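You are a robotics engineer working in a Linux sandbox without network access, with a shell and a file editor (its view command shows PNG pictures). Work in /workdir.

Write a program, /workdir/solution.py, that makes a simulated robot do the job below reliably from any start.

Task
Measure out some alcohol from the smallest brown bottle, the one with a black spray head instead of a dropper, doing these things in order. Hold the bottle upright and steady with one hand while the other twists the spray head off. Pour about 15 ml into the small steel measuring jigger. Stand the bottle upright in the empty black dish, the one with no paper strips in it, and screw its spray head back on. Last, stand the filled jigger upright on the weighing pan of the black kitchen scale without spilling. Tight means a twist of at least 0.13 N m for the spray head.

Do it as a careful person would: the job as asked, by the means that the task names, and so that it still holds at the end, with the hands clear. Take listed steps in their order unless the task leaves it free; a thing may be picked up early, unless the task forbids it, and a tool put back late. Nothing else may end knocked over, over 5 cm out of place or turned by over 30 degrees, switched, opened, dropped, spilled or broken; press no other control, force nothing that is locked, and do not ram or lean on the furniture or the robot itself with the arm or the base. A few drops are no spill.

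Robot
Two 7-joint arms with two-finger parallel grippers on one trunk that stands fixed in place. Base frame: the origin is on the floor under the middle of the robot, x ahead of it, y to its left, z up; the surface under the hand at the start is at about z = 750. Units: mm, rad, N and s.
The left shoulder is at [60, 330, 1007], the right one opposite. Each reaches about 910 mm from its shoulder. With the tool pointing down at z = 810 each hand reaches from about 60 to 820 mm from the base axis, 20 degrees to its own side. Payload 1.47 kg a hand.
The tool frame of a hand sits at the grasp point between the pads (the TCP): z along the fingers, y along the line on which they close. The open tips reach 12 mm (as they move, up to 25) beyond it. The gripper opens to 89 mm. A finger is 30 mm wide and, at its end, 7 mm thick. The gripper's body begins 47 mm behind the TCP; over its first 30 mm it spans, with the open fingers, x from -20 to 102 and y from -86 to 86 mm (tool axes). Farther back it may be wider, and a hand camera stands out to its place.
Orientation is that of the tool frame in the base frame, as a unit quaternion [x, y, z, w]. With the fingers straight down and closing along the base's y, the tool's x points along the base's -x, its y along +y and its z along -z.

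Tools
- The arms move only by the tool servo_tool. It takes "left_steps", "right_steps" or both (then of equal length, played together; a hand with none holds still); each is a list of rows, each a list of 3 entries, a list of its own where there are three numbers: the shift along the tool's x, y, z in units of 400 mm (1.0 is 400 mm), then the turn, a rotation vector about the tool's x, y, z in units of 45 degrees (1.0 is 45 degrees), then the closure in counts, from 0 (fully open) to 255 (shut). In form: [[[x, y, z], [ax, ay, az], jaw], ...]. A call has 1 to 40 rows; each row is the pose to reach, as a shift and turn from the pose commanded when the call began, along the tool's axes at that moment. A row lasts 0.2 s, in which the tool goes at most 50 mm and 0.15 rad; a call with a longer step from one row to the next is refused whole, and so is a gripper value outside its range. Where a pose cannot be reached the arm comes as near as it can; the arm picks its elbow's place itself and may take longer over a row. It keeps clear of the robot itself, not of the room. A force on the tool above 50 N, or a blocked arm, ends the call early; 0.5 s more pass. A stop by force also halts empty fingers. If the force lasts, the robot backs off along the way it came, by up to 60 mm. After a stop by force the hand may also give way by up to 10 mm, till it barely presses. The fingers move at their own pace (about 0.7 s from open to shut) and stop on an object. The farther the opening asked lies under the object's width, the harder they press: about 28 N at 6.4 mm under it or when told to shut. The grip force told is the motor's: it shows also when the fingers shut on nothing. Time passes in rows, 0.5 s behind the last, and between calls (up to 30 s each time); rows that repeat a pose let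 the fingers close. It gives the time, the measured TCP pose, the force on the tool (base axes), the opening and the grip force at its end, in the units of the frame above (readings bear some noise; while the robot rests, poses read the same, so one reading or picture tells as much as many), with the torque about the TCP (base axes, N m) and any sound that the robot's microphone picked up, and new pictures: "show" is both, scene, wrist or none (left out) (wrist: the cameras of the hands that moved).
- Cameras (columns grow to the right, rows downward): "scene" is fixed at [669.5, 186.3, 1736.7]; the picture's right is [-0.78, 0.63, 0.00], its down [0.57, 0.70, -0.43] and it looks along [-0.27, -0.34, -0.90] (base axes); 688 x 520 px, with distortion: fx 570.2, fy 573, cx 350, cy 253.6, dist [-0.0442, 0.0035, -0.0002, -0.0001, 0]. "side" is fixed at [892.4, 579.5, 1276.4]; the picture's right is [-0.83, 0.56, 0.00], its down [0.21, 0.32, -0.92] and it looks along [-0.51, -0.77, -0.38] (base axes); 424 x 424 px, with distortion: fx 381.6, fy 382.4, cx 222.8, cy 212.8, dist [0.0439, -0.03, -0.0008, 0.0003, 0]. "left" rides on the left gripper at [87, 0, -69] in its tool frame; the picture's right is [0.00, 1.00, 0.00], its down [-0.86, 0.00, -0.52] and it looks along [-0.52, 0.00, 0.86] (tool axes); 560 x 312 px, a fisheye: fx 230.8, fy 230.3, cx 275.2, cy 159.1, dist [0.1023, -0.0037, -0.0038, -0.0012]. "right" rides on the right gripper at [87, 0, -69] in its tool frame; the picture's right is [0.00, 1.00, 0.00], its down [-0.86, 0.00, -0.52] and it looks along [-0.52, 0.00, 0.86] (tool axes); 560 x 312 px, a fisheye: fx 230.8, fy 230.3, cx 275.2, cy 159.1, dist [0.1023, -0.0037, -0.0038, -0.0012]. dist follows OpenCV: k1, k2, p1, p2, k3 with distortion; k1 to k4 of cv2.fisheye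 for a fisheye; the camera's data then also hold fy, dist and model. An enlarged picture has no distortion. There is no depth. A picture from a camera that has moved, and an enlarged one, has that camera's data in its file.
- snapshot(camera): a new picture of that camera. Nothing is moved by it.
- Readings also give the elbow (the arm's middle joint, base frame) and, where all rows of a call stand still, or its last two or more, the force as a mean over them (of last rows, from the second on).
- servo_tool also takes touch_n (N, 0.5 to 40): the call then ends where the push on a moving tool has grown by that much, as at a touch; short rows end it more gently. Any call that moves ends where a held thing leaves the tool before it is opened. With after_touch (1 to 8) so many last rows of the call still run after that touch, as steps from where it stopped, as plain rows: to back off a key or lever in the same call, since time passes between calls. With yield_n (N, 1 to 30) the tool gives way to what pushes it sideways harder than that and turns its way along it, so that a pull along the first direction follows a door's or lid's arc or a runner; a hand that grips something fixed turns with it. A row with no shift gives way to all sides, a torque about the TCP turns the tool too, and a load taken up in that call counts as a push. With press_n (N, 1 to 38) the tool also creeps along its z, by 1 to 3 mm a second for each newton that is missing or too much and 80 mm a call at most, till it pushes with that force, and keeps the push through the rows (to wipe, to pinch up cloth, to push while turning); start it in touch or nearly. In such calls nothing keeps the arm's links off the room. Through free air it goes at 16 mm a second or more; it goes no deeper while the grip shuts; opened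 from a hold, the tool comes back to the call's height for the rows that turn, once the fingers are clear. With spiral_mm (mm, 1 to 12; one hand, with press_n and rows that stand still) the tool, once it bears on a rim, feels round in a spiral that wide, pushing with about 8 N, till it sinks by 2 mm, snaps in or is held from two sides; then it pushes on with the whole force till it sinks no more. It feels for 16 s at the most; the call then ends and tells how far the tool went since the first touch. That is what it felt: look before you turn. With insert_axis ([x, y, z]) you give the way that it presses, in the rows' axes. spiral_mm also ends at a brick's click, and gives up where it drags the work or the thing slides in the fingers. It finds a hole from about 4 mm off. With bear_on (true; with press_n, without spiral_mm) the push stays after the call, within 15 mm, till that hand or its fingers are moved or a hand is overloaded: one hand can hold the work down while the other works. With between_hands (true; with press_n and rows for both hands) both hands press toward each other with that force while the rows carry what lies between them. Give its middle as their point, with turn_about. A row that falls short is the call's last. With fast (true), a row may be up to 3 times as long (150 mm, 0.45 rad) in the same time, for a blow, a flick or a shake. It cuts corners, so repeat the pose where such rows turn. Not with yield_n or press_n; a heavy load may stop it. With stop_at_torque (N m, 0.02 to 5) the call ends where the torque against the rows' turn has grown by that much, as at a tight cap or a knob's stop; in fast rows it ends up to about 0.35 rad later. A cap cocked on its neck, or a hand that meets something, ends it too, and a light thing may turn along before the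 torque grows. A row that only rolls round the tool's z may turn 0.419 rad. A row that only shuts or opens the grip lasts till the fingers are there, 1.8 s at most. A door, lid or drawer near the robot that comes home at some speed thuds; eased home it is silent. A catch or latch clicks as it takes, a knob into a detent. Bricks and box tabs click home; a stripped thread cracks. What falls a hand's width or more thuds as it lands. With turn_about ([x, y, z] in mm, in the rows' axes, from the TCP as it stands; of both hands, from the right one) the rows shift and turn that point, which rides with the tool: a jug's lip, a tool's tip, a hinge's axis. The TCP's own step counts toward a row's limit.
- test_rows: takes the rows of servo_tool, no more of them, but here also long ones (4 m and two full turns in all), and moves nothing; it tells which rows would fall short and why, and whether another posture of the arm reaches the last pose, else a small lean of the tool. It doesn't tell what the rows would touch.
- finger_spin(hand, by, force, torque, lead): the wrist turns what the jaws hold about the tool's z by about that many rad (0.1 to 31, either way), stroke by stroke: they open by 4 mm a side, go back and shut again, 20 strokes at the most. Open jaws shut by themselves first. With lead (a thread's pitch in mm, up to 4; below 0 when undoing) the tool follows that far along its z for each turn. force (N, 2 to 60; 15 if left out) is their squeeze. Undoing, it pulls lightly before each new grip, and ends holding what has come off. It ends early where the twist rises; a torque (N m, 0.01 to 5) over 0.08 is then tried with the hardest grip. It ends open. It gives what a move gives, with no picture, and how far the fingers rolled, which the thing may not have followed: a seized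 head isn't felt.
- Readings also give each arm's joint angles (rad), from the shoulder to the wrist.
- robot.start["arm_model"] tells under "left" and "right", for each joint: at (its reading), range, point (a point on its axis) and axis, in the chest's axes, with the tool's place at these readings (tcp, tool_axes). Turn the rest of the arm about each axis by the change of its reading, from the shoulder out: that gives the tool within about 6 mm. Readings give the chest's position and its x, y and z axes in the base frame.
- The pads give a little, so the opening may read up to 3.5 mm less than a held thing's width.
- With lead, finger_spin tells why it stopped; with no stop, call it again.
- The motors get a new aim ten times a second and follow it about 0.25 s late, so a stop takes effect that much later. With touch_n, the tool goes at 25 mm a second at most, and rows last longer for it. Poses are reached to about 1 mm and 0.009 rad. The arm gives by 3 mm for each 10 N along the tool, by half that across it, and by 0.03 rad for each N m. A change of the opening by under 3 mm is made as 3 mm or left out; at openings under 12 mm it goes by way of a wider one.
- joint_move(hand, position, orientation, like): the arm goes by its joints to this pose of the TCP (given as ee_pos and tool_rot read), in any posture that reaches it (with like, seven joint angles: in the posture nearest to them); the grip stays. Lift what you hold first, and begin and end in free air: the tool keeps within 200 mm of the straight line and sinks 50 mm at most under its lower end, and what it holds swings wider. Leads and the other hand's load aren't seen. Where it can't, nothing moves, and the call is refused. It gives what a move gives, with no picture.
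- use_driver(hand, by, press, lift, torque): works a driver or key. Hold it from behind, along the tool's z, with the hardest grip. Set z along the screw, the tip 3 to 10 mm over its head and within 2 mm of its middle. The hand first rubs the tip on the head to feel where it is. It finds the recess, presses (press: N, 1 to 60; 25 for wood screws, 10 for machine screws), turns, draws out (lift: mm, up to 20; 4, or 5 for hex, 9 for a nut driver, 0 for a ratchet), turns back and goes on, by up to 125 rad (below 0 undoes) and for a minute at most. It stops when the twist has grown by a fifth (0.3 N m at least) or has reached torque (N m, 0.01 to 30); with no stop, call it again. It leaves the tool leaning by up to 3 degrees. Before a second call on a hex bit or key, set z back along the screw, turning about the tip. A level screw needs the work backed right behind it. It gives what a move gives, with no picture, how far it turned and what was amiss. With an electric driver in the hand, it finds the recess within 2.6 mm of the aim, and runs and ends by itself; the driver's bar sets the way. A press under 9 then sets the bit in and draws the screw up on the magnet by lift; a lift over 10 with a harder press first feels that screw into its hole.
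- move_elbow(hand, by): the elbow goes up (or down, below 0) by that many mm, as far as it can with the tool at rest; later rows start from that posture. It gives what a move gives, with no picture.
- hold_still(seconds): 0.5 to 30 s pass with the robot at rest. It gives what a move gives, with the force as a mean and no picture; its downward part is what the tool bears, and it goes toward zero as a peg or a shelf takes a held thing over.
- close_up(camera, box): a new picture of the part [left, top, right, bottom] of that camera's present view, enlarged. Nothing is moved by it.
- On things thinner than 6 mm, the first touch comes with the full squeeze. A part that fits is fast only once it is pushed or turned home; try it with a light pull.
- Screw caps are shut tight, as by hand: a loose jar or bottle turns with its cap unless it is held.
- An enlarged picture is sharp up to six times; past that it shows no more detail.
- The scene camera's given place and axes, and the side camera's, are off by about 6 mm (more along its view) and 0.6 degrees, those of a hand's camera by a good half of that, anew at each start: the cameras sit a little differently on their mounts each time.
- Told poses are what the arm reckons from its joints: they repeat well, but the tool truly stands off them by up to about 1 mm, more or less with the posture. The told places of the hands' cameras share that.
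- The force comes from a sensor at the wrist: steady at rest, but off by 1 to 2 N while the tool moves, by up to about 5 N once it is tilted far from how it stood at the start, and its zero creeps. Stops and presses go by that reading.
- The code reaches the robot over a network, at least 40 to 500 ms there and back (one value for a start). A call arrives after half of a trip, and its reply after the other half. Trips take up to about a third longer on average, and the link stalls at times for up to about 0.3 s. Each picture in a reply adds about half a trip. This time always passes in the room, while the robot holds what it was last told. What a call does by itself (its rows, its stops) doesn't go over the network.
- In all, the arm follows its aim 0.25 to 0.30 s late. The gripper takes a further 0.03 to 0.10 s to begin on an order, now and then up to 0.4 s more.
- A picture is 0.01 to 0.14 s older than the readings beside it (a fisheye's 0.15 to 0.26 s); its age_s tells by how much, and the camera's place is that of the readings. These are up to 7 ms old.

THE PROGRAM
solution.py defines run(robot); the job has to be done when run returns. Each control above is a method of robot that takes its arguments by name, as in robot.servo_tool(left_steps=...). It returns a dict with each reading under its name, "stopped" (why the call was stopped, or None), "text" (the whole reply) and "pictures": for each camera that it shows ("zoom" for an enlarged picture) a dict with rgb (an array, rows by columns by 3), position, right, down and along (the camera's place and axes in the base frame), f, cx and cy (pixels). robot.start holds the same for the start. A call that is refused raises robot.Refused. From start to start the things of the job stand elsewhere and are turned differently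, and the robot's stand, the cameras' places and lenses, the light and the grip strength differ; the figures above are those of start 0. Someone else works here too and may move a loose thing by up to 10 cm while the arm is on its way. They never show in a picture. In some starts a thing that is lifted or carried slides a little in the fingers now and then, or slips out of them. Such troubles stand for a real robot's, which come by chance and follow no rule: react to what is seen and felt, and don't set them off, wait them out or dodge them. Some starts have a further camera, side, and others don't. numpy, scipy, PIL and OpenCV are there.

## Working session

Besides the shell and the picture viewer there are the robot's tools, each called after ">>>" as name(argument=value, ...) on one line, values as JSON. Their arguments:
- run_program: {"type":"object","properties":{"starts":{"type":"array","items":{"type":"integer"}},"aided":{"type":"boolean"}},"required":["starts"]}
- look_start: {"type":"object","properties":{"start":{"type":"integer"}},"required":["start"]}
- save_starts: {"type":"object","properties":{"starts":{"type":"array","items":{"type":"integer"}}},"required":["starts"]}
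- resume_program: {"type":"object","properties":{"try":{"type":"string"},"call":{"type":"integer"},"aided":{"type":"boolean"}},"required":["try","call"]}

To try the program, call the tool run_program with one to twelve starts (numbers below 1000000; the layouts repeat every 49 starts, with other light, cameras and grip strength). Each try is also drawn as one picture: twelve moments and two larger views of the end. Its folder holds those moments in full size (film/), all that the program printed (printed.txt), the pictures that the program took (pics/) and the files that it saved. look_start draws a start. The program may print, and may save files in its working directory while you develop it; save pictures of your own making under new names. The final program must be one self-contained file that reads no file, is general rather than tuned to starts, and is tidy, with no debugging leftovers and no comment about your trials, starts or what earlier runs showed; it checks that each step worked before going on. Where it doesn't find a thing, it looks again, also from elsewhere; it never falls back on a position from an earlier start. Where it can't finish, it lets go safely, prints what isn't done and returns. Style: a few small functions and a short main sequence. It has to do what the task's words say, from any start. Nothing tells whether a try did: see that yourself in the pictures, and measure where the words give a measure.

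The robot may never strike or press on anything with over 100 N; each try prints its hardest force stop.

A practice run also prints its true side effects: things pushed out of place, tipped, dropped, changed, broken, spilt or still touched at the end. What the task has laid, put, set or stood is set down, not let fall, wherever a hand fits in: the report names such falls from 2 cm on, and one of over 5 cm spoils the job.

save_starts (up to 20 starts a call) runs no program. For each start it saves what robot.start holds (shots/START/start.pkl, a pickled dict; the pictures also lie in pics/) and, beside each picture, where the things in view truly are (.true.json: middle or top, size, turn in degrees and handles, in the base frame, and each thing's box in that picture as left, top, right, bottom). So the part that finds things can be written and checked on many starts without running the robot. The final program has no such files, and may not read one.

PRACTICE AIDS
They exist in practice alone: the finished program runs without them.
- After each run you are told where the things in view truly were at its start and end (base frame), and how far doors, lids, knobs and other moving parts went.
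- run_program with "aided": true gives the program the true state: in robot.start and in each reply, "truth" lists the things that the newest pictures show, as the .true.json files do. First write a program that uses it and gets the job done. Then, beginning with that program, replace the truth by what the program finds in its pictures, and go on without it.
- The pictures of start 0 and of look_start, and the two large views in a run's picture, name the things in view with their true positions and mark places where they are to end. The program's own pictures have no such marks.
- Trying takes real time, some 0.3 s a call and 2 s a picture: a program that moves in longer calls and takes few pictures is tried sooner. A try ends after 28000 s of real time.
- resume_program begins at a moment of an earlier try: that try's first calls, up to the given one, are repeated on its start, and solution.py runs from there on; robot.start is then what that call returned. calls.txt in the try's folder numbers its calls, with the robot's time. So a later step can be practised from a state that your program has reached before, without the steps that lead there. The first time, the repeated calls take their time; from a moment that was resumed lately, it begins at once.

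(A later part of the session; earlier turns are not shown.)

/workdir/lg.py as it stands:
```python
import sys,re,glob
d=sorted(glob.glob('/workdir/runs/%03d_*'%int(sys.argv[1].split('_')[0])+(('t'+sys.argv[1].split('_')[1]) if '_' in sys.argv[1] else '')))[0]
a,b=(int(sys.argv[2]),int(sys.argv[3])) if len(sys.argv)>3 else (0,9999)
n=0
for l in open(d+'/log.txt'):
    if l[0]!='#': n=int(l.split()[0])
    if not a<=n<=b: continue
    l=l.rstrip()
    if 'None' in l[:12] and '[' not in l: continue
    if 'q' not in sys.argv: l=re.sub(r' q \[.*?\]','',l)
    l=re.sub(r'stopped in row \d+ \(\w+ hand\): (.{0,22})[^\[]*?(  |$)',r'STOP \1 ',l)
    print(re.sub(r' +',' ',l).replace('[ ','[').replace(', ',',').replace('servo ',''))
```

```bash
cd /workdir; python lg.py 31_3 | grep -A32 "neck bottle 0.71" | cut -c1-150; for s in 1 3 5; do python lg.py 31_$s | grep -E "^# pour" | awk '{printf "%s:%s ", $3,$4} END {print ""}' | sed 's/.*:0.[0-9][0-9] //'; done
```

```text
# neck bottle 0.71 [390.4 -201.8 755. 0. ] [391.8 -202.8 755. 0. ] | true [392,-202,755,0,-87] v19
139 285.8 r joint [390.5 -201.9 997.5 -95.4 90.1] F [-0.4 -0.1 -0.9] Tz 0.0 w 22.0 bottle[392,-201,755,0,-87] head[390,-202,915,0,-62]
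140 288.0 r [390.5 -202.3 930.5 -95.3 90. ] F [-0.6 0.1 -0.9] Tz 0.0 w 22.0 head[391,-203,848,1,-62]
141 293.6 r [390.2 -201.5 870.1 -95.8 89.8] F [-0.5 0. -0.8] Tz 0.0 w 22.0 head[390,-202,788,0,-62]
142 295.8 r [390.8 -201.8 869. -60.7 90.1] F [-0.6 0.1 -0.7] Tz 0.0 w 22.0 head[390,-202,787,0,-27]
143 298.5 r [390.8 -202.2 859.4 -60.8 90.1] F [-0.9 -0.1 -0.3] Tz 0.01 w 22.0 STOP the force on the tool head[390,-202,777,0,-27]
144 304.2 r [392.1 -201. 850.8 -60.4 90. ] F [-0.3 -0.2 0. ] Tz 0.01 w 22.0 STOP it sank and bears agai head[392,-201,768,0,-27]
145 309.1 r [391.5 -200.8 850. -130.4 89.9] F [-1.2 -0.5 -0.7] Tz 0.01 w 22.0 head[392,-201,768,0,-97]
146 310.7 r [391.5 -200.8 850. -130.3 89.9] F [-0.3 -0.2 -0.7] Tz 0.0 w 32.0 bottle[391,-202,755,0,-87] head[391,-202,768,0,-97]
147 313.6 r [392.5 -201. 849.9 -60.7 90.1] F [-0.5 -0.1 -0.5] Tz 0.0 w 32.0 bottle[392,-201,755,0,-87] head[392,-201,768,0,-97]
148 315.2 r [392.5 -201.3 849.7 -60.7 90. ] F [-1.2 -0.7 -0.4] Tz 0.0 w 22.0
149 320.2 r [392.6 -201. 849. -130.6 90. ] F [-3.7 0.1 -0.7] Tz 0.03 w 22.0 bottle[393,-201,755,0,-87] head[393,-201,767,0,-167]
150 321.8 r [392.6 -201. 849. -130.6 90. ] F [-0.4 0.2 -0.6] Tz 0.01 w 32.0 bottle[392,-201,755,0,-87] head[392,-201,767,0,-167]
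151 324.8 r [392. -201.2 849.8 -60.5 90. ] F [-0.6 0.3 -0.7] Tz 0.0 w 32.0
152 326.5 r [392. -201.3 849.8 -60.6 90. ] F [-0.5 0.1 -0.6] Tz 0.0 w 21.5
153 331.4 r [392.1 -200.9 849.3 -130.6 89.7] F [-3.4 -0.4 -0.8] Tz 0.04 w 21.5 bottle[393,-201,755,0,-87] head[393,-201,767,0,123]
154 333.0 r [392.1 -200.9 849.3 -130.6 89.7] F [-0.4 0. -0.8] Tz 0.01 w 32.0 bottle[392,-201,755,0,-87] head[392,-201,767,0,123]
155 336.0 r [392. -201.3 849.2 -60.6 90. ] F [-0.2 -0.1 -0.7] Tz 0.0 w 32.0
156 337.8 r [392.1 -201.3 849.3 -60.6 90. ] F [-0.2 -0.2 -0.6] Tz 0.0 w 21.5
157 342.7 r [391.3 -201.3 848.6 -130.5 89.8] F [-2.4 -0.1 -0.8] Tz 0.01 w 21.5 head[392,-201,766,0,53]
158 344.3 r [391.8 -201.1 848.8 -130.5 89.8] F [-0.4 -0.3 -0.7] Tz 0.0 w 32.0 bottle[391,-202,755,0,-87] head[391,-202,766,0,53]
159 347.3 r [392.5 -201.4 849.9 -60.5 90. ] F [-0.2 -0.1 -0.8] Tz 0.0 w 32.0 bottle[392,-201,755,0,-87] head[392,-201,766,0,53]
160 349.0 r [392.4 -201.5 849.9 -60.7 90.1] F [-0.8 -0.5 -0.6] Tz 0.0 w 22.0
161 354.2 r [392.5 -201.1 849.3 -130.3 89.8] F [-4.1 -0.4 -0.5] Tz 0.19 w 22.0 bottle[393,-201,755,0,-87] head[393,-201,766,0,-16]
162 355.8 r [392.9 -201. 849.5 -130.5 89.8] F [-0.4 -0.2 -0.6] Tz 0.01 w 32.0 bottle[392,-201,755,0,-87] head[392,-201,766,0,-16]
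163 358.8 r [392.2 -200.9 849.2 -60.7 90.1] F [-0.5 0. -0.8] Tz 0.01 w 32.0
164 360.5 r [392.3 -201. 849.3 -60.7 90.1] F [-0.7 -0.2 -0.6] Tz 0.0 w 22.0
165 363.0 r [391.8 -201.1 849.2 -73. 90.1] F [0.2 -0.2 -0.6] Tz -0.19 w 22.0 STOP the torque grew by the head[392,-201,765,0,-27]
166 364.6 r [391.7 -201. 849.1 -73. 90.1] F [-0.5 0. -1. ] Tz 0.0 w 32.0 bottle[391,-201,755,0,-88] head[391,-201,765,0,-27]
# turned 362.26 True
167 366.3 r [391.7 -201.1 849.1 -73. 90.1] F [-0.6 0.1 -0.9] Tz 0.0 w 44.8
168 368.2 r [391.8 -200.8 999.1 -73. 89.9] F [-0.6 0.1 -0.9] Tz 0.0 w 44.8
169 370.1 r [391.8 -200.9 999.3 -73. 89.9] F [-0.5 0. -0.5] Tz 0.01 w 88.8
80.00:3.52 81.50:5.09 83.00:7.35 84.50:8.55 86.00:8.86 87.50:12.44 89.00:14.55 
78.50:2.28 80.00:3.77 81.50:6.20 83.00:8.24 84.50:10.76 86.00:12.09 87.50:14.91 
78.50:1.57 80.00:4.03 81.50:4.82 83.00:7.64 84.50:8.55 86.00:13.13 87.50:14.91 
```

```bash
cd /workdir && ls && cat build.sh && wc -l src/*.py && cat src/a_base.py src/b_chain.py
```

```text
ana.py
body.py
build.sh
ev.py
exp.sh
lg.py
lib0.py
lib1.py
log.txt
mont.py
pics
pv.py
runs
shots
solution.py
src
src_old29
start0
t1.py
t2.py
t3.py
t4.py
t5.py
t6.py
t7.py
t8.py
t9.py
v
vis.py
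cd /workdir; cat src/[a-z]_*.py > solution.py
   76 src/a_base.py
   70 src/b_chain.py
  151 src/c_vision.py
  115 src/d_arm.py
  119 src/e_scene.py
  275 src/f_job.py
   67 src/z_dev.py
  873 total
"""Measure 15 ml out of the spray bottle into the jigger, close the bottle in the empty dish, weigh the jigger.

Lengths are in mm and angles in degrees. A pose is (x, y, z, heading, pitch): the fingers point along the
heading, so many degrees below level, and close along a level line. A place is (x, y, z, yaw) of a thing's foot.
"""
from collections import namedtuple

import cv2
import numpy as np
from scipy import ndimage
from scipy.spatial.transform import Rotation

TABLE = 750.0
UP = np.array([0.0, 0.0, 1.0])
SIZE = {'bottle': (19, 110), 'jigger': (20, 85), 'dish': (52, 30), 'scale': (140, 18), 'fallen bottle': (70, 37)}
# the thing held, the hand's pitch, the height of the grasp, how far the thing's axis lies beyond the TCP,
# the opening to come in with and the width held
Grip = namedtuple('Grip', 'thing pitch height depth opening width')
GRIP = {'bottle': Grip('bottle', 15, 40, 8, 62, 37.2), 'jigger': Grip('jigger', 30, 36, 5, 60, 30.4),
        'head': Grip('head', 90, 93, 0, 36, 22.0), 'fallen bottle': Grip('fallen bottle', 50, 29, 0, 80, 37.2),
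        'raise': Grip('fallen bottle', 105, 21, 8, 56, 37.2)}
CARRY = 125     # lift that clears the other things
STROKE = 35     # the twisting hand turns this far either way before it would meet the holding hand's camera


class Failed(Exception):
    """A step did not work out."""


class Slipped(Failed):
    """What a hand held has slipped out of it."""


# ---------------------------------------------------------------- poses and paths

def pointing(heading, pitch):
    heading, pitch = np.broadcast_arrays(np.radians(heading), np.radians(pitch))
    return np.stack([np.cos(heading) * np.cos(pitch), np.sin(heading) * np.cos(pitch), -np.sin(pitch)], -1)


def frame(pose):
    heading, pitch = pose[..., 3], pose[..., 4]
    return np.stack([pointing(heading, pitch - 90), pointing(heading - 90, 0), pointing(heading, pitch)], -1)


def grasp(kind, foot, heading, up=0, back=0, tilt=0):
    """Pose of a hand that holds a thing whose foot is there, or that waits so far above and behind it."""
    _, pitch, height, depth, _, _ = GRIP[kind]
    tcp = (np.asarray(foot)[..., :3] + UP * up + height * pointing(heading, tilt - 90)
           - (depth + back) * pointing(heading, pitch + tilt))
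    return np.stack(np.broadcast_arrays(*np.moveaxis(tcp, -1, 0), heading, pitch + tilt), -1)


def approach(kind, foot, heading):
    """Key poses on the way to a thing: high up, where the camera sees all of it, and at it."""
    return [grasp(kind, foot, heading, 190, 60), grasp(kind, foot, heading, 30, 90), grasp(kind, foot, heading)]


def pouring(jigger, heading, tilt):
    """Pose that keeps the tilted bottle's lip over the jigger's middle and its body clear of the rim."""
    height = np.interp(tilt, [0, 45, 65, 75, 90, 110], [115, 62, 30, 21, 15, 10])
    lip = jigger[:3] + UP * (SIZE['jigger'][1] + height) + 2 * pointing(heading, 0)
    return grasp('bottle', lip - 80 * pointing(heading, tilt - 90) - 7 * pointing(heading, tilt), heading, tilt=tilt)


def trace(keys, step, turn):
    """Poses along straight legs between key poses, at most `step` and `turn` apart."""
    way = []
    for start, end in zip(keys, keys[1:]):
        leg = np.asarray(end) - start
        count = max(np.linalg.norm(leg[..., :3], axis=-1).max() / step,
                    np.linalg.norm(leg[..., 3:], axis=-1).max() / turn)
        way += [start + leg * part for part in np.linspace(0, 1, int(count) + 2)[1:]]
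    return way


class Chain:
    """An arm's kinematics, to foresee whether the servo gets along a path."""

    # balls (x, y, z, radius) that stand for the hand, in the tool frame
    HAND = np.array([[0, 36, 10, 8], [0, -36, 10, 8], [0, 38, -15, 9], [0, -38, -15, 9], [0, 48, -45, 18],
                     [0, -48, -45, 18], [0, 0, -85, 42], [-36, 0, -90, 22], [0, 0, -150, 42], [87, 0, -75, 20]])

    def __init__(self, start, side):
        model, chest = start['arm_model'][side], np.array(start['chest position'])
        self.zero, (self.low, self.high) = np.array(model['at']), np.array(model['range']).T
        self.points, self.axes = model['point'] + chest, np.array(model['axis'])
        self.tcp, self.tool = model['tcp'] + chest, np.array(model['tool_axes']).T
        self.cross = np.cross(np.eye(3), self.axes[:, None])
        self.columns = [(*(arm['point'][0] + chest)[:2], 80, 1080) for arm in start['arm_model'].values()]

    def forward(self, angles):
        """TCP, tool axes, joint places and joint axes for each row of joint angles."""
        turn = (angles - self.zero)[..., None, None]
        turns = np.eye(3) + np.sin(turn) * self.cross + (1 - np.cos(turn)) * (self.cross @ self.cross)
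        rotation, shift, points, axes = np.tile(np.eye(3), (len(angles), 1, 1)), 0, [], []
        for joint in range(7):
            points.append(rotation @ self.points[joint] + shift)
            axes.append(rotation @ self.axes[joint])
            rotation = rotation @ turns[:, joint]
            shift = points[-1] - rotation @ self.points[joint]
        return rotation @ self.tcp + shift, rotation @ self.tool, np.stack(points, 1), np.stack(axes, 1)

    def solve(self, poses, angles, rounds):
        """Least-motion steps of the joints toward the poses."""
        for _ in range(rounds):
            tcp, tool, points, axes = self.forward(angles)
            error = np.hstack([(poses[:, :3] - tcp) / 300, np.cross(tool, frame(poses), axis=1).sum(2) / 2])
            effect = np.concatenate([np.cross(axes, tcp[:, None] - points) / 300, axes], 2)
            normal = effect.transpose(0, 2, 1) @ effect + 1e-3 * np.eye(6)
            step = (effect @ np.linalg.solve(normal, error[..., None]))[..., 0]
            step /= np.maximum(1, np.abs(step).max(1, keepdims=True) / 0.4)
            angles = np.clip(angles + step, self.low, self.high)
        return angles

    def margins(self, poses, angles, obstacles):
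        """Reserves (1 or more is ample, below 0 fails) in reach, joint range, height and clearance."""
        tcp, tool, points, _ = self.forward(angles)
        miss = np.linalg.norm(tcp - poses[:, :3], axis=1) + 100 * np.abs(tool - frame(poses)).max((1, 2))
        balls = np.hstack([tcp[:, None] + self.HAND[:, :3] @ tool.transpose(0, 2, 1), points[:, 5:6]])
        x, y, radius, top = np.array([*obstacles, *self.columns]).T[..., None, None]
        beside, above = np.hypot(balls[..., 0] - x, balls[..., 1] - y) - radius, balls[..., 2] - top
        gaps = np.hypot(np.maximum(beside, 0), np.maximum(above, 0)).min(0) - [*self.HAND[:, 3], 60]
        return np.stack([2 - miss / 2, np.minimum(angles - self.low, self.high - angles).min(1) / 0.4 - 0.1,
                         (2.8 - angles[:, 3]) / 0.3, (points[:, 5, 2] - TABLE - 65) / 60,
                         (points[:, 3, 2] - TABLE - 130) / 80, gaps[:, :4].min(1) / 15, gaps[:, 4:].min(1) / 30], 1)

    def cost(self, keys, angles, obstacles):
        """How tight each path is for an arm that sets out in those postures; infinite where it fails."""
        alive, worst = np.arange(len(angles)), np.ones((len(angles), 7))
        for poses in [keys[0], *trace(keys, 50, 10)]:
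            before, angles = angles, self.solve(poses[alive], angles, 2)
            worst[alive] = np.minimum(worst[alive], self.margins(poses[alive], angles, obstacles))
            good = (worst[alive].min(1) > 0) & (np.abs(angles - before).max(1) < 0.5)
            alive, angles = alive[good], angles[good]
            if not len(alive):
                break
        cost = np.full(len(worst), np.inf)
        cost[alive] = ((1 - worst[alive]) ** 2).sum(1)
        return cost

    def postures(self, poses):
        """One posture, found from a random guess, for each pose."""
        return self.solve(poses, 0.8 * np.random.default_rng(0).uniform(self.low, self.high, (len(poses), 7)), 25)
```

```bash
cd /workdir && cat src/c_vision.py src/d_arm.py
```

```text
# ---------------------------------------------------------------- seeing

class View:
    """A picture together with the camera that took it."""

    def __init__(self, picture, shift=0):
        self.picture, self.rgb = picture, picture['rgb'].astype(np.float32)
        self.eye = np.array(picture['position']) + shift
        self.axes = np.array([picture['right'], picture['down'], picture['along']])

    def project(self, points):
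        lens = self.picture
        x, y, z = np.moveaxis((points - self.eye) @ self.axes.T, -1, 0)
        off = np.hypot(x, y) + 1e-9
        angle = np.minimum(np.arctan2(off, z), 1.5)
        fisheye = lens.get('model') == 'fisheye'
        scale = (angle * np.polyval([*lens['dist'][::-1], 1], angle ** 2) if fisheye else np.tan(angle)) / off
        return lens['cy'] + lens.get('fy', lens['f']) * scale * y, lens['cx'] + lens['f'] * scale * x

    def sample(self, image, points):
        """The image's values where the points appear; NaN outside the picture."""
        return ndimage.map_coordinates(image, self.project(points), order=1, cval=np.nan)

    def contrast(self, points, normals, gap):
        """From -1 to 1: how much lighter it is `gap` mm along each normal than against it."""
        rays = points - self.eye
        far = np.linalg.norm(rays, axis=-1, keepdims=True)
        seen = (normals ** 2).sum(-1, keepdims=True) - ((normals * rays).sum(-1, keepdims=True) / far) ** 2
        across = gap * normals / np.sqrt(np.maximum(seen, 0.1))
        blur = max(0.5, 0.4 * gap * self.picture['f'] / np.median(far))
        tone = np.log(cv2.GaussianBlur(self.rgb.mean(2), (0, 0), blur) + 20)
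        return np.tanh((self.sample(tone, points + across) - self.sample(tone, points - across)) / 0.6)


def round_outline(walls, rims):
    """Outline of a round thing, as points and outward normals for given places and a given eye.

    Walls are (z, r, z, r, samples); rims are (z, r, from, to, samples), in degrees from the side facing the eye.
    """
    z, r, slope = np.vstack([np.linspace((z0, r0, (r1 - r0) / (z1 - z0)), (z1, r1, (r1 - r0) / (z1 - z0)), 2 * n + 1)[1::2]
                             for z0, r0, z1, r1, n in walls] + [np.zeros((0, 3))]).T
    rim_z, rim_r, rim_angle = np.vstack([np.linspace((h, size, a0), (h, size, a1), n)
                                         for h, size, a0, a1, n in rims] + [np.zeros((0, 3))]).T

    def outline(places, eye):
        x, y, height = (eye - places[:, :3]).T[..., None]
        graze = np.degrees(np.arccos(np.clip((r + slope * (height - z)) / np.hypot(x, y), -1, 1)))
        out = pointing(np.degrees(np.arctan2(y, x)) + np.hstack([graze, -graze, rim_angle + 0 * x]), 0)
        points = places[:, None, :3] + out * np.r_[r, r, rim_r][:, None] + UP * np.r_[z, z, rim_z][:, None]
        return points, out - UP * np.r_[slope, slope, 0 * rim_z][:, None]
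    return outline


def fallen(outline, radius, middle):
    """Outline of a round thing on its side, its top toward the yaw; its place is `middle` mm along it."""
    def on_side(places, eye):
        axes = frame(np.c_[places, np.zeros(len(places))])
        foot = places[:, None, :3] + UP * radius - middle * axes[:, None, :, 2]
        points, normals = outline(0 * places, ((eye - foot) @ axes)[:, 0])
        return foot + points @ axes.transpose(0, 2, 1), normals @ axes.transpose(0, 2, 1)
    return on_side


def scale_outline(places, eye):
    side, along = np.repeat([0, 90, 180, 270], 5), np.tile(np.linspace(-0.8, 0.8, 5), 4)[:, None]
    out, reach = pointing(places[:, 3:] + side, 0), np.where(side % 180, 85, 110)[:, None]
    points = places[:, None, :3] + out * reach + np.cross(UP, out) * along * (195 - reach)
    points[..., 2] += np.where(((eye - points) * out).sum(-1) > 0, 4, 18)
    return points, out


def finger_outline(tool):
    """Outline of the wide open fingertips of a hand with these axes."""
    edges = [((-14.3, 44.7, -24), (-14.3, 44.7, 6), (0, -1, 0)), ((-10, 44.3, 9.8), (12, 44.3, 9.8), (0, -1, 0)),
             ((15.7, 47, 9.3), (15.7, 50.5, 9.3), (0, 0, 1)), ((15.7, 51.2, -6), (15.7, 51.2, 8), (0, 1, 0))]
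    finger = np.vstack([np.linspace((start, out), (end, out), 5) for start, end, out in edges])
    points, normals = (np.vstack([finger, finger * [1, -1, 1]]) @ tool.T).transpose(1, 0, 2)
    return lambda places, eye: (places[:, None, :3] + points, normals)


OUTLINE = {
    'bottle': round_outline([(2, 18.5, 56, 18.5, 5), (68, 11, 82, 11, 2), (94, 6.7, 110, 6.7, 2)],
                            [(1, 18, -50, 50, 3), (110, 6.7, 150, 210, 2)]),
    'fallen bottle': fallen(round_outline([(2, 18.5, 56, 18.5, 5), (57, 17.5, 64, 12, 1), (68, 11, 82, 11, 2),
                                           (94, 6.7, 110, 6.7, 2), (0, 14, 0.5, 18, 1)], []), 18.3, 40),
    'jigger': round_outline([(0, 19.7, 32, 12.5, 1), (32, 12.5, 70, 17.6, 1)],
                            [(0, 19.7, -40, 40, 3), (85, 19.3, 0, 330, 12)]),
    'dish': round_outline([(5, 49, 30, 51.5, 1)], [(30, 51.5, 90, 270, 9), (2, 48, -50, 50, 5)]),
    'scale': scale_outline}
NECK = round_outline([], [(80, 9, 105, 255, 21)])
RIM = round_outline([], [(85, 19.0, -130, 130, 24)])
# a search step that can't miss the thing, and how far it is turned either way before it looks the same
SEARCH = {'bottle': (4, 0), 'fallen bottle': (6, 180), 'jigger': (4, 0), 'dish': (6, 0), 'scale': (12, 90)}


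def grid(middle, reach, step):
    spans = [np.arange(-(size // step), size // step + 1) * step for size in reach]
    return middle + np.stack(np.meshgrid(*spans, indexing='ij'), -1)


def match(outline, views, places, gap):
    """How well a dark thing with this outline, standing at each place, explains the pictures (1 at best)."""
    marks = [view.contrast(*outline(places, view.eye), gap) for view in views]
    return np.nansum(marks, (0, 2)) / np.maximum(np.isfinite(marks).sum((0, 2)), marks[0].shape[1])


def fit(outline, views, place, reach, steps):
    """Search round a place on ever finer grids; gives the best match and its place."""
    for step in steps:
        places = grid(place, reach, step).reshape(-1, len(place))
        scores = match(outline, views, places, max(0.8 * step, 0.5))
        place, reach = places[scores.argmax()], np.sign(reach) * 2 * step
    return scores.max(), place


def strips(views, dish):
    """The share of a dish's inside that is white in every view; a highlight shows in only some."""
    inside = grid(np.zeros(3), [42, 42, 0], 3).reshape(-1, 3)
    inside = dish[:3] + inside[np.linalg.norm(inside, axis=1) < 42] + 20 * UP
    greys = [view.sample(view.rgb.min(2), inside) for view in views]
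    return min([np.mean(grey > 130) for grey in greys if np.isfinite(grey).all()], default=1)


def candidates(kind, views, middle, reach):
    """The few places round about the middle where the pictures may well show the thing, the likeliest first."""
    step, turn = SEARCH[kind]
    places = grid(np.array([*middle[:2], TABLE, 0]), [*reach, 0, turn], step)
    scores = np.array([match(OUTLINE[kind], views, row.reshape(-1, 4), 0.8 * step).reshape(row.shape[:-1])
                       for row in places])
    peaks = (scores == ndimage.maximum_filter(scores, 40 // step + 5)) & (scores > 0.33)
    best = np.argsort(-scores[peaks])[:4]
    note('rough', kind, *[(score, place[[0, 1, 3]]) for score, place in zip(scores[peaks][best], places[peaks][best])])
    return places[peaks][best]


def cup_radius(height):
    return 11.7 + (height - 30) * 7.5 / 55


def measure(view, jigger):
    """Millilitres in the jigger: its rim tells where it is, the far edge of the grey surface how full."""
    _, place = fit(RIM, [view], jigger[:3], [6, 6, 6], [1, 0.3])
    levels = np.arange(30, 75, 0.5)
    edges = [round_outline([], [(z, cup_radius(z), 125, 235, 23)])(place[None], view.eye) for z in levels]
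    marks = -view.contrast(*np.concatenate(edges, 1), 0.5).mean(1)
    level = levels[marks.argmax()]
    note('level', _, place, level, marks.max())
    floor, top = cup_radius(30), cup_radius(level)
    return np.pi / 3 * (level - 30) * (floor ** 2 + floor * top + top ** 2) / 1000


# ---------------------------------------------------------------- one arm

class Arm:
    def __init__(self, robot, side):
        self.robot, self.side, self.state, self.jaw = robot, side, robot.start, 0
        self.sign, self.chain = (1 if side == 'left' else -1), Chain(robot.start, side)
        self.first = View(robot.start['pictures'][side])
        self.mount = (self.first.eye - self.read('ee_pos')) @ self.tool(), self.first.axes @ self.tool()
        self.trust, self.mount_error = 0, np.zeros(3)
        self.calibrate(self.first.picture)

    def read(self, name):
        return np.array(self.state[f'{self.side}_{name}'])

    def tool(self):
        return Rotation.from_quat(self.read('tool_rot')).as_matrix()

    def pose(self, heading=0):
        """The present pose, its heading told as near as may be to the given one."""
        tool = self.tool()
        turned, pitch = np.degrees([np.arctan2(tool[0, 1], -tool[1, 1]), np.arctan2(-tool[2, 2], tool[2, 0])])
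        return np.array([*self.read('ee_pos'), heading + (turned - heading + 180) % 360 - 180, pitch])

    def bearing(self, place):
        x, y = place[:2] - self.chain.points[0, :2]
        return np.degrees(np.arctan2(y, x))

    def call(self, name, **arguments):
        self.state = getattr(self.robot, name)(**arguments)
        if 'left the tool' in (self.state['stopped'] or ''):
            raise Slipped(f'the {self.side} hand lost what it held')
        return self.state['stopped']

    def move(self, *keys, step=40, turn=8, **feel):
        """Servo through the poses. With a `feel` option, tells whether that stopped the move."""
        way = trace([self.pose(keys[0][3]), *keys], step, turn) + [np.asarray(keys[-1])]
        for part in np.array_split(way, 1 + len(way) // 30):
            tcp, tool = self.read('ee_pos'), self.tool()
            turns = Rotation.from_matrix(tool.T @ frame(part)).as_rotvec(degrees=True) / 45
            rows = [[a, b, self.jaw] for a, b in zip(((part[:, :3] - tcp) @ tool / 400).tolist(), turns.tolist())]
            if self.call('servo_tool', **{f'{self.side}_steps': rows}, **feel):
                break
        if feel:
            return bool(self.state['stopped'])
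        if np.abs(self.pose(way[-1][3]) - way[-1]).max() > 6:
            raise Failed(f'the {self.side} hand could not go where it should')

    def shift(self, offset, **options):
        return self.move(self.pose() + [*offset, 0, 0], **options)

    def stay(self, **feel):
        self.call('servo_tool', **{f'{self.side}_steps': [[[0, 0, 0], [0, 0, 0], self.jaw]] * 2}, **feel)

    def grip(self, opening):
        self.jaw = float(np.clip(255 * (1 - opening / 88.8), 0, 255))
        self.stay()

    def holds(self, kind):
        return abs(self.read('opening') - GRIP[kind].width) < 3

    def plan(self, keys, obstacles=(), extra=0, free=True):
        """Cost, number and first posture of the best path; keys is a list of key poses, one row for each path.

        Unless `free`, the arm has to servo there from its present posture.
        """
        keys, now = np.array(keys), self.read('joint angles')
        if free:
            angles = self.chain.postures(keys[0])
        else:
            angles, keys = np.tile(now, (keys.shape[1], 1)), [np.array([self.pose(k[3]) for k in keys[0]]), *keys]
        costs = self.chain.cost(keys, angles, obstacles) + extra + 0.05 * np.linalg.norm(angles - now, axis=1)
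        return costs.min(), costs.argmin(), angles[costs.argmin()]

    def enter(self, pose, angles):
        quaternion = Rotation.from_matrix(frame(pose)).as_quat()
        self.call('joint_move', hand=self.side, position=pose[:3].tolist(), orientation=quaternion.tolist(),
                  like=angles.tolist())
        if np.abs(self.pose(pose[3]) - pose).max() > 6:
            raise Failed(f'the {self.side} arm could not take up its posture')

    def travel(self, *keys):
        """Go to the first pose, in a posture from which the servo gets on through the others."""
        cost, _, angles = self.plan(np.repeat(np.array(keys, float)[:, None], 150, 1))
        if np.isinf(cost):
            raise Failed(f'out of the {self.side} arm\'s reach')
        self.enter(np.array(keys[0], float), angles)

    def park(self):
        home = np.array([400, 520 * self.sign, 1100, -40 * self.sign, 65])
        if np.abs(self.pose() - home).max() > 6:
            self.travel(home)

    def calibrate(self, picture):
        """Find how the camera truly sits on the hand from where it sees the open fingertips."""
        tcp = self.read('ee_pos')
        score, seen = fit(finger_outline(self.tool()), [View(picture)], tcp, [12, 12, 12], [1.5, 0.6, 0.2])
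        if score > self.trust:
            self.trust, self.mount_error = score, (tcp - seen) @ self.tool()

    def look(self):
        picture = self.robot.snapshot(camera=self.side)['pictures'][self.side]
        if self.trust < 0.7 and self.jaw == 0:
            self.calibrate(picture)
        return View(picture, self.tool() @ self.mount_error)

    def zoom(self, point, radius):
        """Enlarged view of a ball round a point."""
        local = (point - self.read('ee_pos')) @ self.tool() - self.mount_error - self.mount[0]
        middle = np.array(self.first.project(self.first.eye + self.mount[1] @ local @ self.first.axes))
        half = int(np.clip(self.first.picture['f'] * radius / np.linalg.norm(local), 40, 150))
        row, column = np.clip(middle, half, np.array(self.first.rgb.shape[:2]) - half).astype(int).tolist()
        reply = self.robot.close_up(camera=self.side, box=[column - half, row - half, column + half, row + half])
        return View(reply['pictures']['zoom'], self.tool() @ self.mount_error)
```

```bash
cd /workdir && cat src/e_scene.py src/z_dev.py
```

```text
# ---------------------------------------------------------------- the table and what stands on it

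class Scene:
    CELL = 10
    CELLS = grid(np.array([600, 0, TABLE]), [400, 600, 0], CELL)[:, :, 0]
    LOOKOUTS = [(450, 190, 1100, 0, 75), (540, 190, 1030, 0, 35), (640, 150, 990, -15, 30), (380, 300, 1050, -40, 55)]

    def __init__(self, robot):
        self.arms = [Arm(robot, 'left'), Arm(robot, 'right')]
        self.places, self.bare = {}, np.zeros(self.CELLS.shape[:2], bool)

    def other(self, arm):
        return self.arms[arm is self.arms[0]]

    def lookouts(self):
        """Take the hands from one lookout to the next, giving what they see from each."""
        for x, y, z, turn, pitch in self.LOOKOUTS:
            for arm in self.arms:
                arm.travel([x, y * arm.sign, z, turn * arm.sign, pitch])
            views = [arm.look() for arm in self.arms]
            self.bare |= np.any([self.bare_in(view) for view in views], 0)
            note('lookout', pictures=views)
            yield views

    def confirm(self, kind, arm, place):
        """Check a place in an enlarged picture. At the thing's known place less proof will do."""
        (step, turn), (radius, height) = SEARCH[kind], SIZE[kind]
        view = arm.zoom(place[:3] + UP * height / 2, radius + 55)
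        score, place = fit(RIM if kind == 'jigger' else OUTLINE[kind], [view], place,
                           [30, 30, 0, min(turn, 2 * step)], [step / 2, step / 5])
        note('fine', kind, score, place, pictures=[view])
        if score < (0.28 if kind in self.places and distance(place, self.places[kind]) < 15 else 0.4):
            return False
        self.places[kind] = place
        return True

    def spot(self, kind, arms, views, middle=(600, 0), reach=(400, 550)):
        """Tells whether the thing is at one of the places where the views seem to show it."""
        for place in candidates(kind, views, middle, reach):
            taken = any(distance(place, other) < other[2] + 15 for other in self.obstacles(kind))
            if taken or kind == 'dish' and len(views) > 1 and strips(views, place) > 0.03:
                continue
            if self.confirm(kind, min(arms, key=lambda arm: distance(arm.pose(), place)), place):
                return True
        return False

    def survey(self):
        """Find the things of the job and the bare parts of the table."""
        missing = ['scale', 'dish', 'bottle', 'jigger']
        for number, views in enumerate(self.lookouts()):
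            missing = [kind for kind in missing if not self.spot(kind, self.arms, views)]
            if number and not missing:
                return
        raise Failed(f'cannot find the {missing[0]}')

    def search(self, kind):
        """Find a thing again that is not where it was. The bottle may be standing or lying."""
        last, kinds = self.places.pop(kind), ['bottle', 'fallen bottle'] if 'bottle' in kind else [kind]
        for views in self.lookouts():
            if any(self.spot(kind, self.arms, views, last, [250, 250]) for kind in kinds):
                return
        raise Failed(f'cannot find the {kind} again')

    def sight(self, arm, kind):
        """Look for a thing at and about its known place; gives how far off it is, infinite if it is not seen."""
        last = self.places[kind]
        if self.confirm(kind, arm, last) or self.spot(kind, [arm], [arm.look()], last, [130, 130]):
            return distance(self.places[kind], last)
        return np.inf

    def bare_in(self, view):
        """Which cells show the table's own colour, taken to be the commonest one."""
        colour = np.log(np.dstack([view.sample(plane, self.CELLS) for plane in cv2.split(view.rgb)]) + 10)
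        hue, light = colour - colour.mean(2, keepdims=True), colour.mean(2)
        lit = light > np.nanmedian(light) - 0.6
        return lit & (np.linalg.norm(hue - np.median(hue[lit], 0), axis=2) < 0.17)

    def obstacles(self, but):
        """Upright cylinders (x, y, radius, top) for the known things but one."""
        found = []
        for kind, place in self.places.items():
            radius, height = SIZE[kind]
            if kind == 'scale':
                ahead, aside = pointing(place[3] + np.array([0, 90]), 0)[:, :2]
                found += [(*place[:2] + a * ahead + b * aside, 48, TABLE + height) for a in (-72, 0, 72) for b in (-47, 47)]
            elif kind != but:
                found.append((*place[:2], radius, place[2] + height))
        return found

    def clutter(self, place, headings):
        """The share of the table that is not bare under a hand that comes in along each heading."""
        back, aside = grid(np.array([-130, 0]), [120, 60], 20).reshape(-1, 2).T[..., None, None]
        under = place[:3] + back * pointing(headings, 0) + aside * pointing(headings + 90, 0)
        cells = np.moveaxis(under - self.CELLS[0, 0], -1, 0)[:2] / self.CELL
        return 1 - ndimage.map_coordinates(self.bare.astype(float), cells, order=0).mean(0)

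    def stand(self, onto):
        """Where the foot of a thing goes that is stood in the dish, on the scale's pan or at a given place."""
        if not isinstance(onto, str):
            return onto
        place = self.places[onto]
        return place + [0, 0, 5, 0] if onto == 'dish' else place + [*(15 * pointing(place[3], 0) + 18 * UP), 0]

    def free_spots(self, kind):
        """Roomy bare places for a thing, in easy reach of both hands; the best comes first."""
        room = self.CELL * ndimage.distance_transform_edt(ndimage.binary_closing(self.bare))
        for x, y, radius, _ in self.obstacles(kind):
            room = np.minimum(room, np.linalg.norm(self.CELLS[..., :2] - [x, y], axis=2) - radius - 25)
        merit = np.minimum(room, 85) - 0.15 * np.linalg.norm(self.CELLS[..., :2] - [500, -50], axis=2)
        for _ in range(6):
            spot = self.CELLS.reshape(-1, 3)[merit.argmax()]
            merit[np.linalg.norm(self.CELLS - spot, axis=2) < 60] = -np.inf
            yield np.r_[spot, 0]


def distance(place, other):
    return np.hypot(place[0] - other[0], place[1] - other[1])




# ---------------------------------------------------------------- development only
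np.set_printoptions(precision=1, suppress=True, linewidth=200)
LOG = open('log.txt', 'w', buffering=1)
TRUE, SAVED = {}, []
SHORT = {'spray bottle': 'bottle', 'jigger': 'jigger', 'empty dish': 'dish', 'kitchen scale': 'scale', 'spray head': 'head'}


def tidy(x):
    if isinstance(x, (list, tuple)):
        return '(' + ' '.join(tidy(y) for y in x) + ')'
    return f'{x:.2f}' if isinstance(x, (float, np.floating)) else str(x)


def note(*words, pictures=()):
    import pickle
    kind = next((w for w in words if isinstance(w, str) and w.replace('fallen ', '') in TRUE), None)
    if pictures:
        SAVED.append(0)
        pickle.dump((words, dict(TRUE), [(v.picture, v.eye - v.picture['position']) for v in pictures]), open(f'view{len(SAVED):03d}.pkl', 'wb'))
    if words[0] not in ('look', 'lookout'):
        print('#', *map(tidy, words), *(['| true', TRUE[kind.replace('fallen ', '')]] if kind else []), *([f'v{len(SAVED)}'] if pictures else []), file=LOG)


class Spy:
    def __init__(self, robot):
        self.robot, self.start, self.Refused, self.count = robot, robot.start, robot.Refused, 0
        self.truth(robot.start)

    def truth(self, reply):
        out = ''
        for t in reply.get('truth', []):
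            if t['name'] in SHORT:
                now = [int(v) for v in (*t['centre'][:2], t['foot_top_z'][0], t.get('tilt', 0), t.get('yaw', 0))]
                if TRUE.get(SHORT[t['name']]) != now:
                    out += f" {SHORT[t['name']]}{now}"
                TRUE[SHORT[t['name']]] = now
        return out

    def __getattr__(self, name):
        def call(**k):
            r = getattr(self.robot, name)(**k)
            self.count += 1
            side = k.get('hand') or k.get('camera') or ('left' if 'left_steps' in k else 'right')
            if name in ('snapshot', 'close_up'):
                print(self.count, r.get('t'), side[0], name[:5], self.truth(r), file=LOG)
            else:
                g = lambda key: np.array(r[f'{side}_{key}'])
                R = Rotation.from_quat(g('tool_rot')).as_matrix()
                angles = np.degrees([np.arctan2(R[0, 1], -R[1, 1]), np.arctan2(-R[2, 2], R[2, 0])])
                odd = [key[:60] for key in r if key not in self.start and 'mean' not in key and 'allow' not in key and 'stopped in' not in key and key != 'truth']
                print(self.count, r['t'], side[0], name[:5], np.r_[g('ee_pos'), angles], 'F', g('ft_force'), 'Tz', g('wrist_torque')[2], 'w', g('opening'),
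                      'q', g('joint angles'), (r['stopped'] or '')[:70], *odd, self.truth(r), file=LOG)
            return r
        return call


job = run


def run(robot):
    try:
        job(Spy(robot))
    except Failed as error:
        print('FAILED', error)
        note('FAILED', str(error))
```

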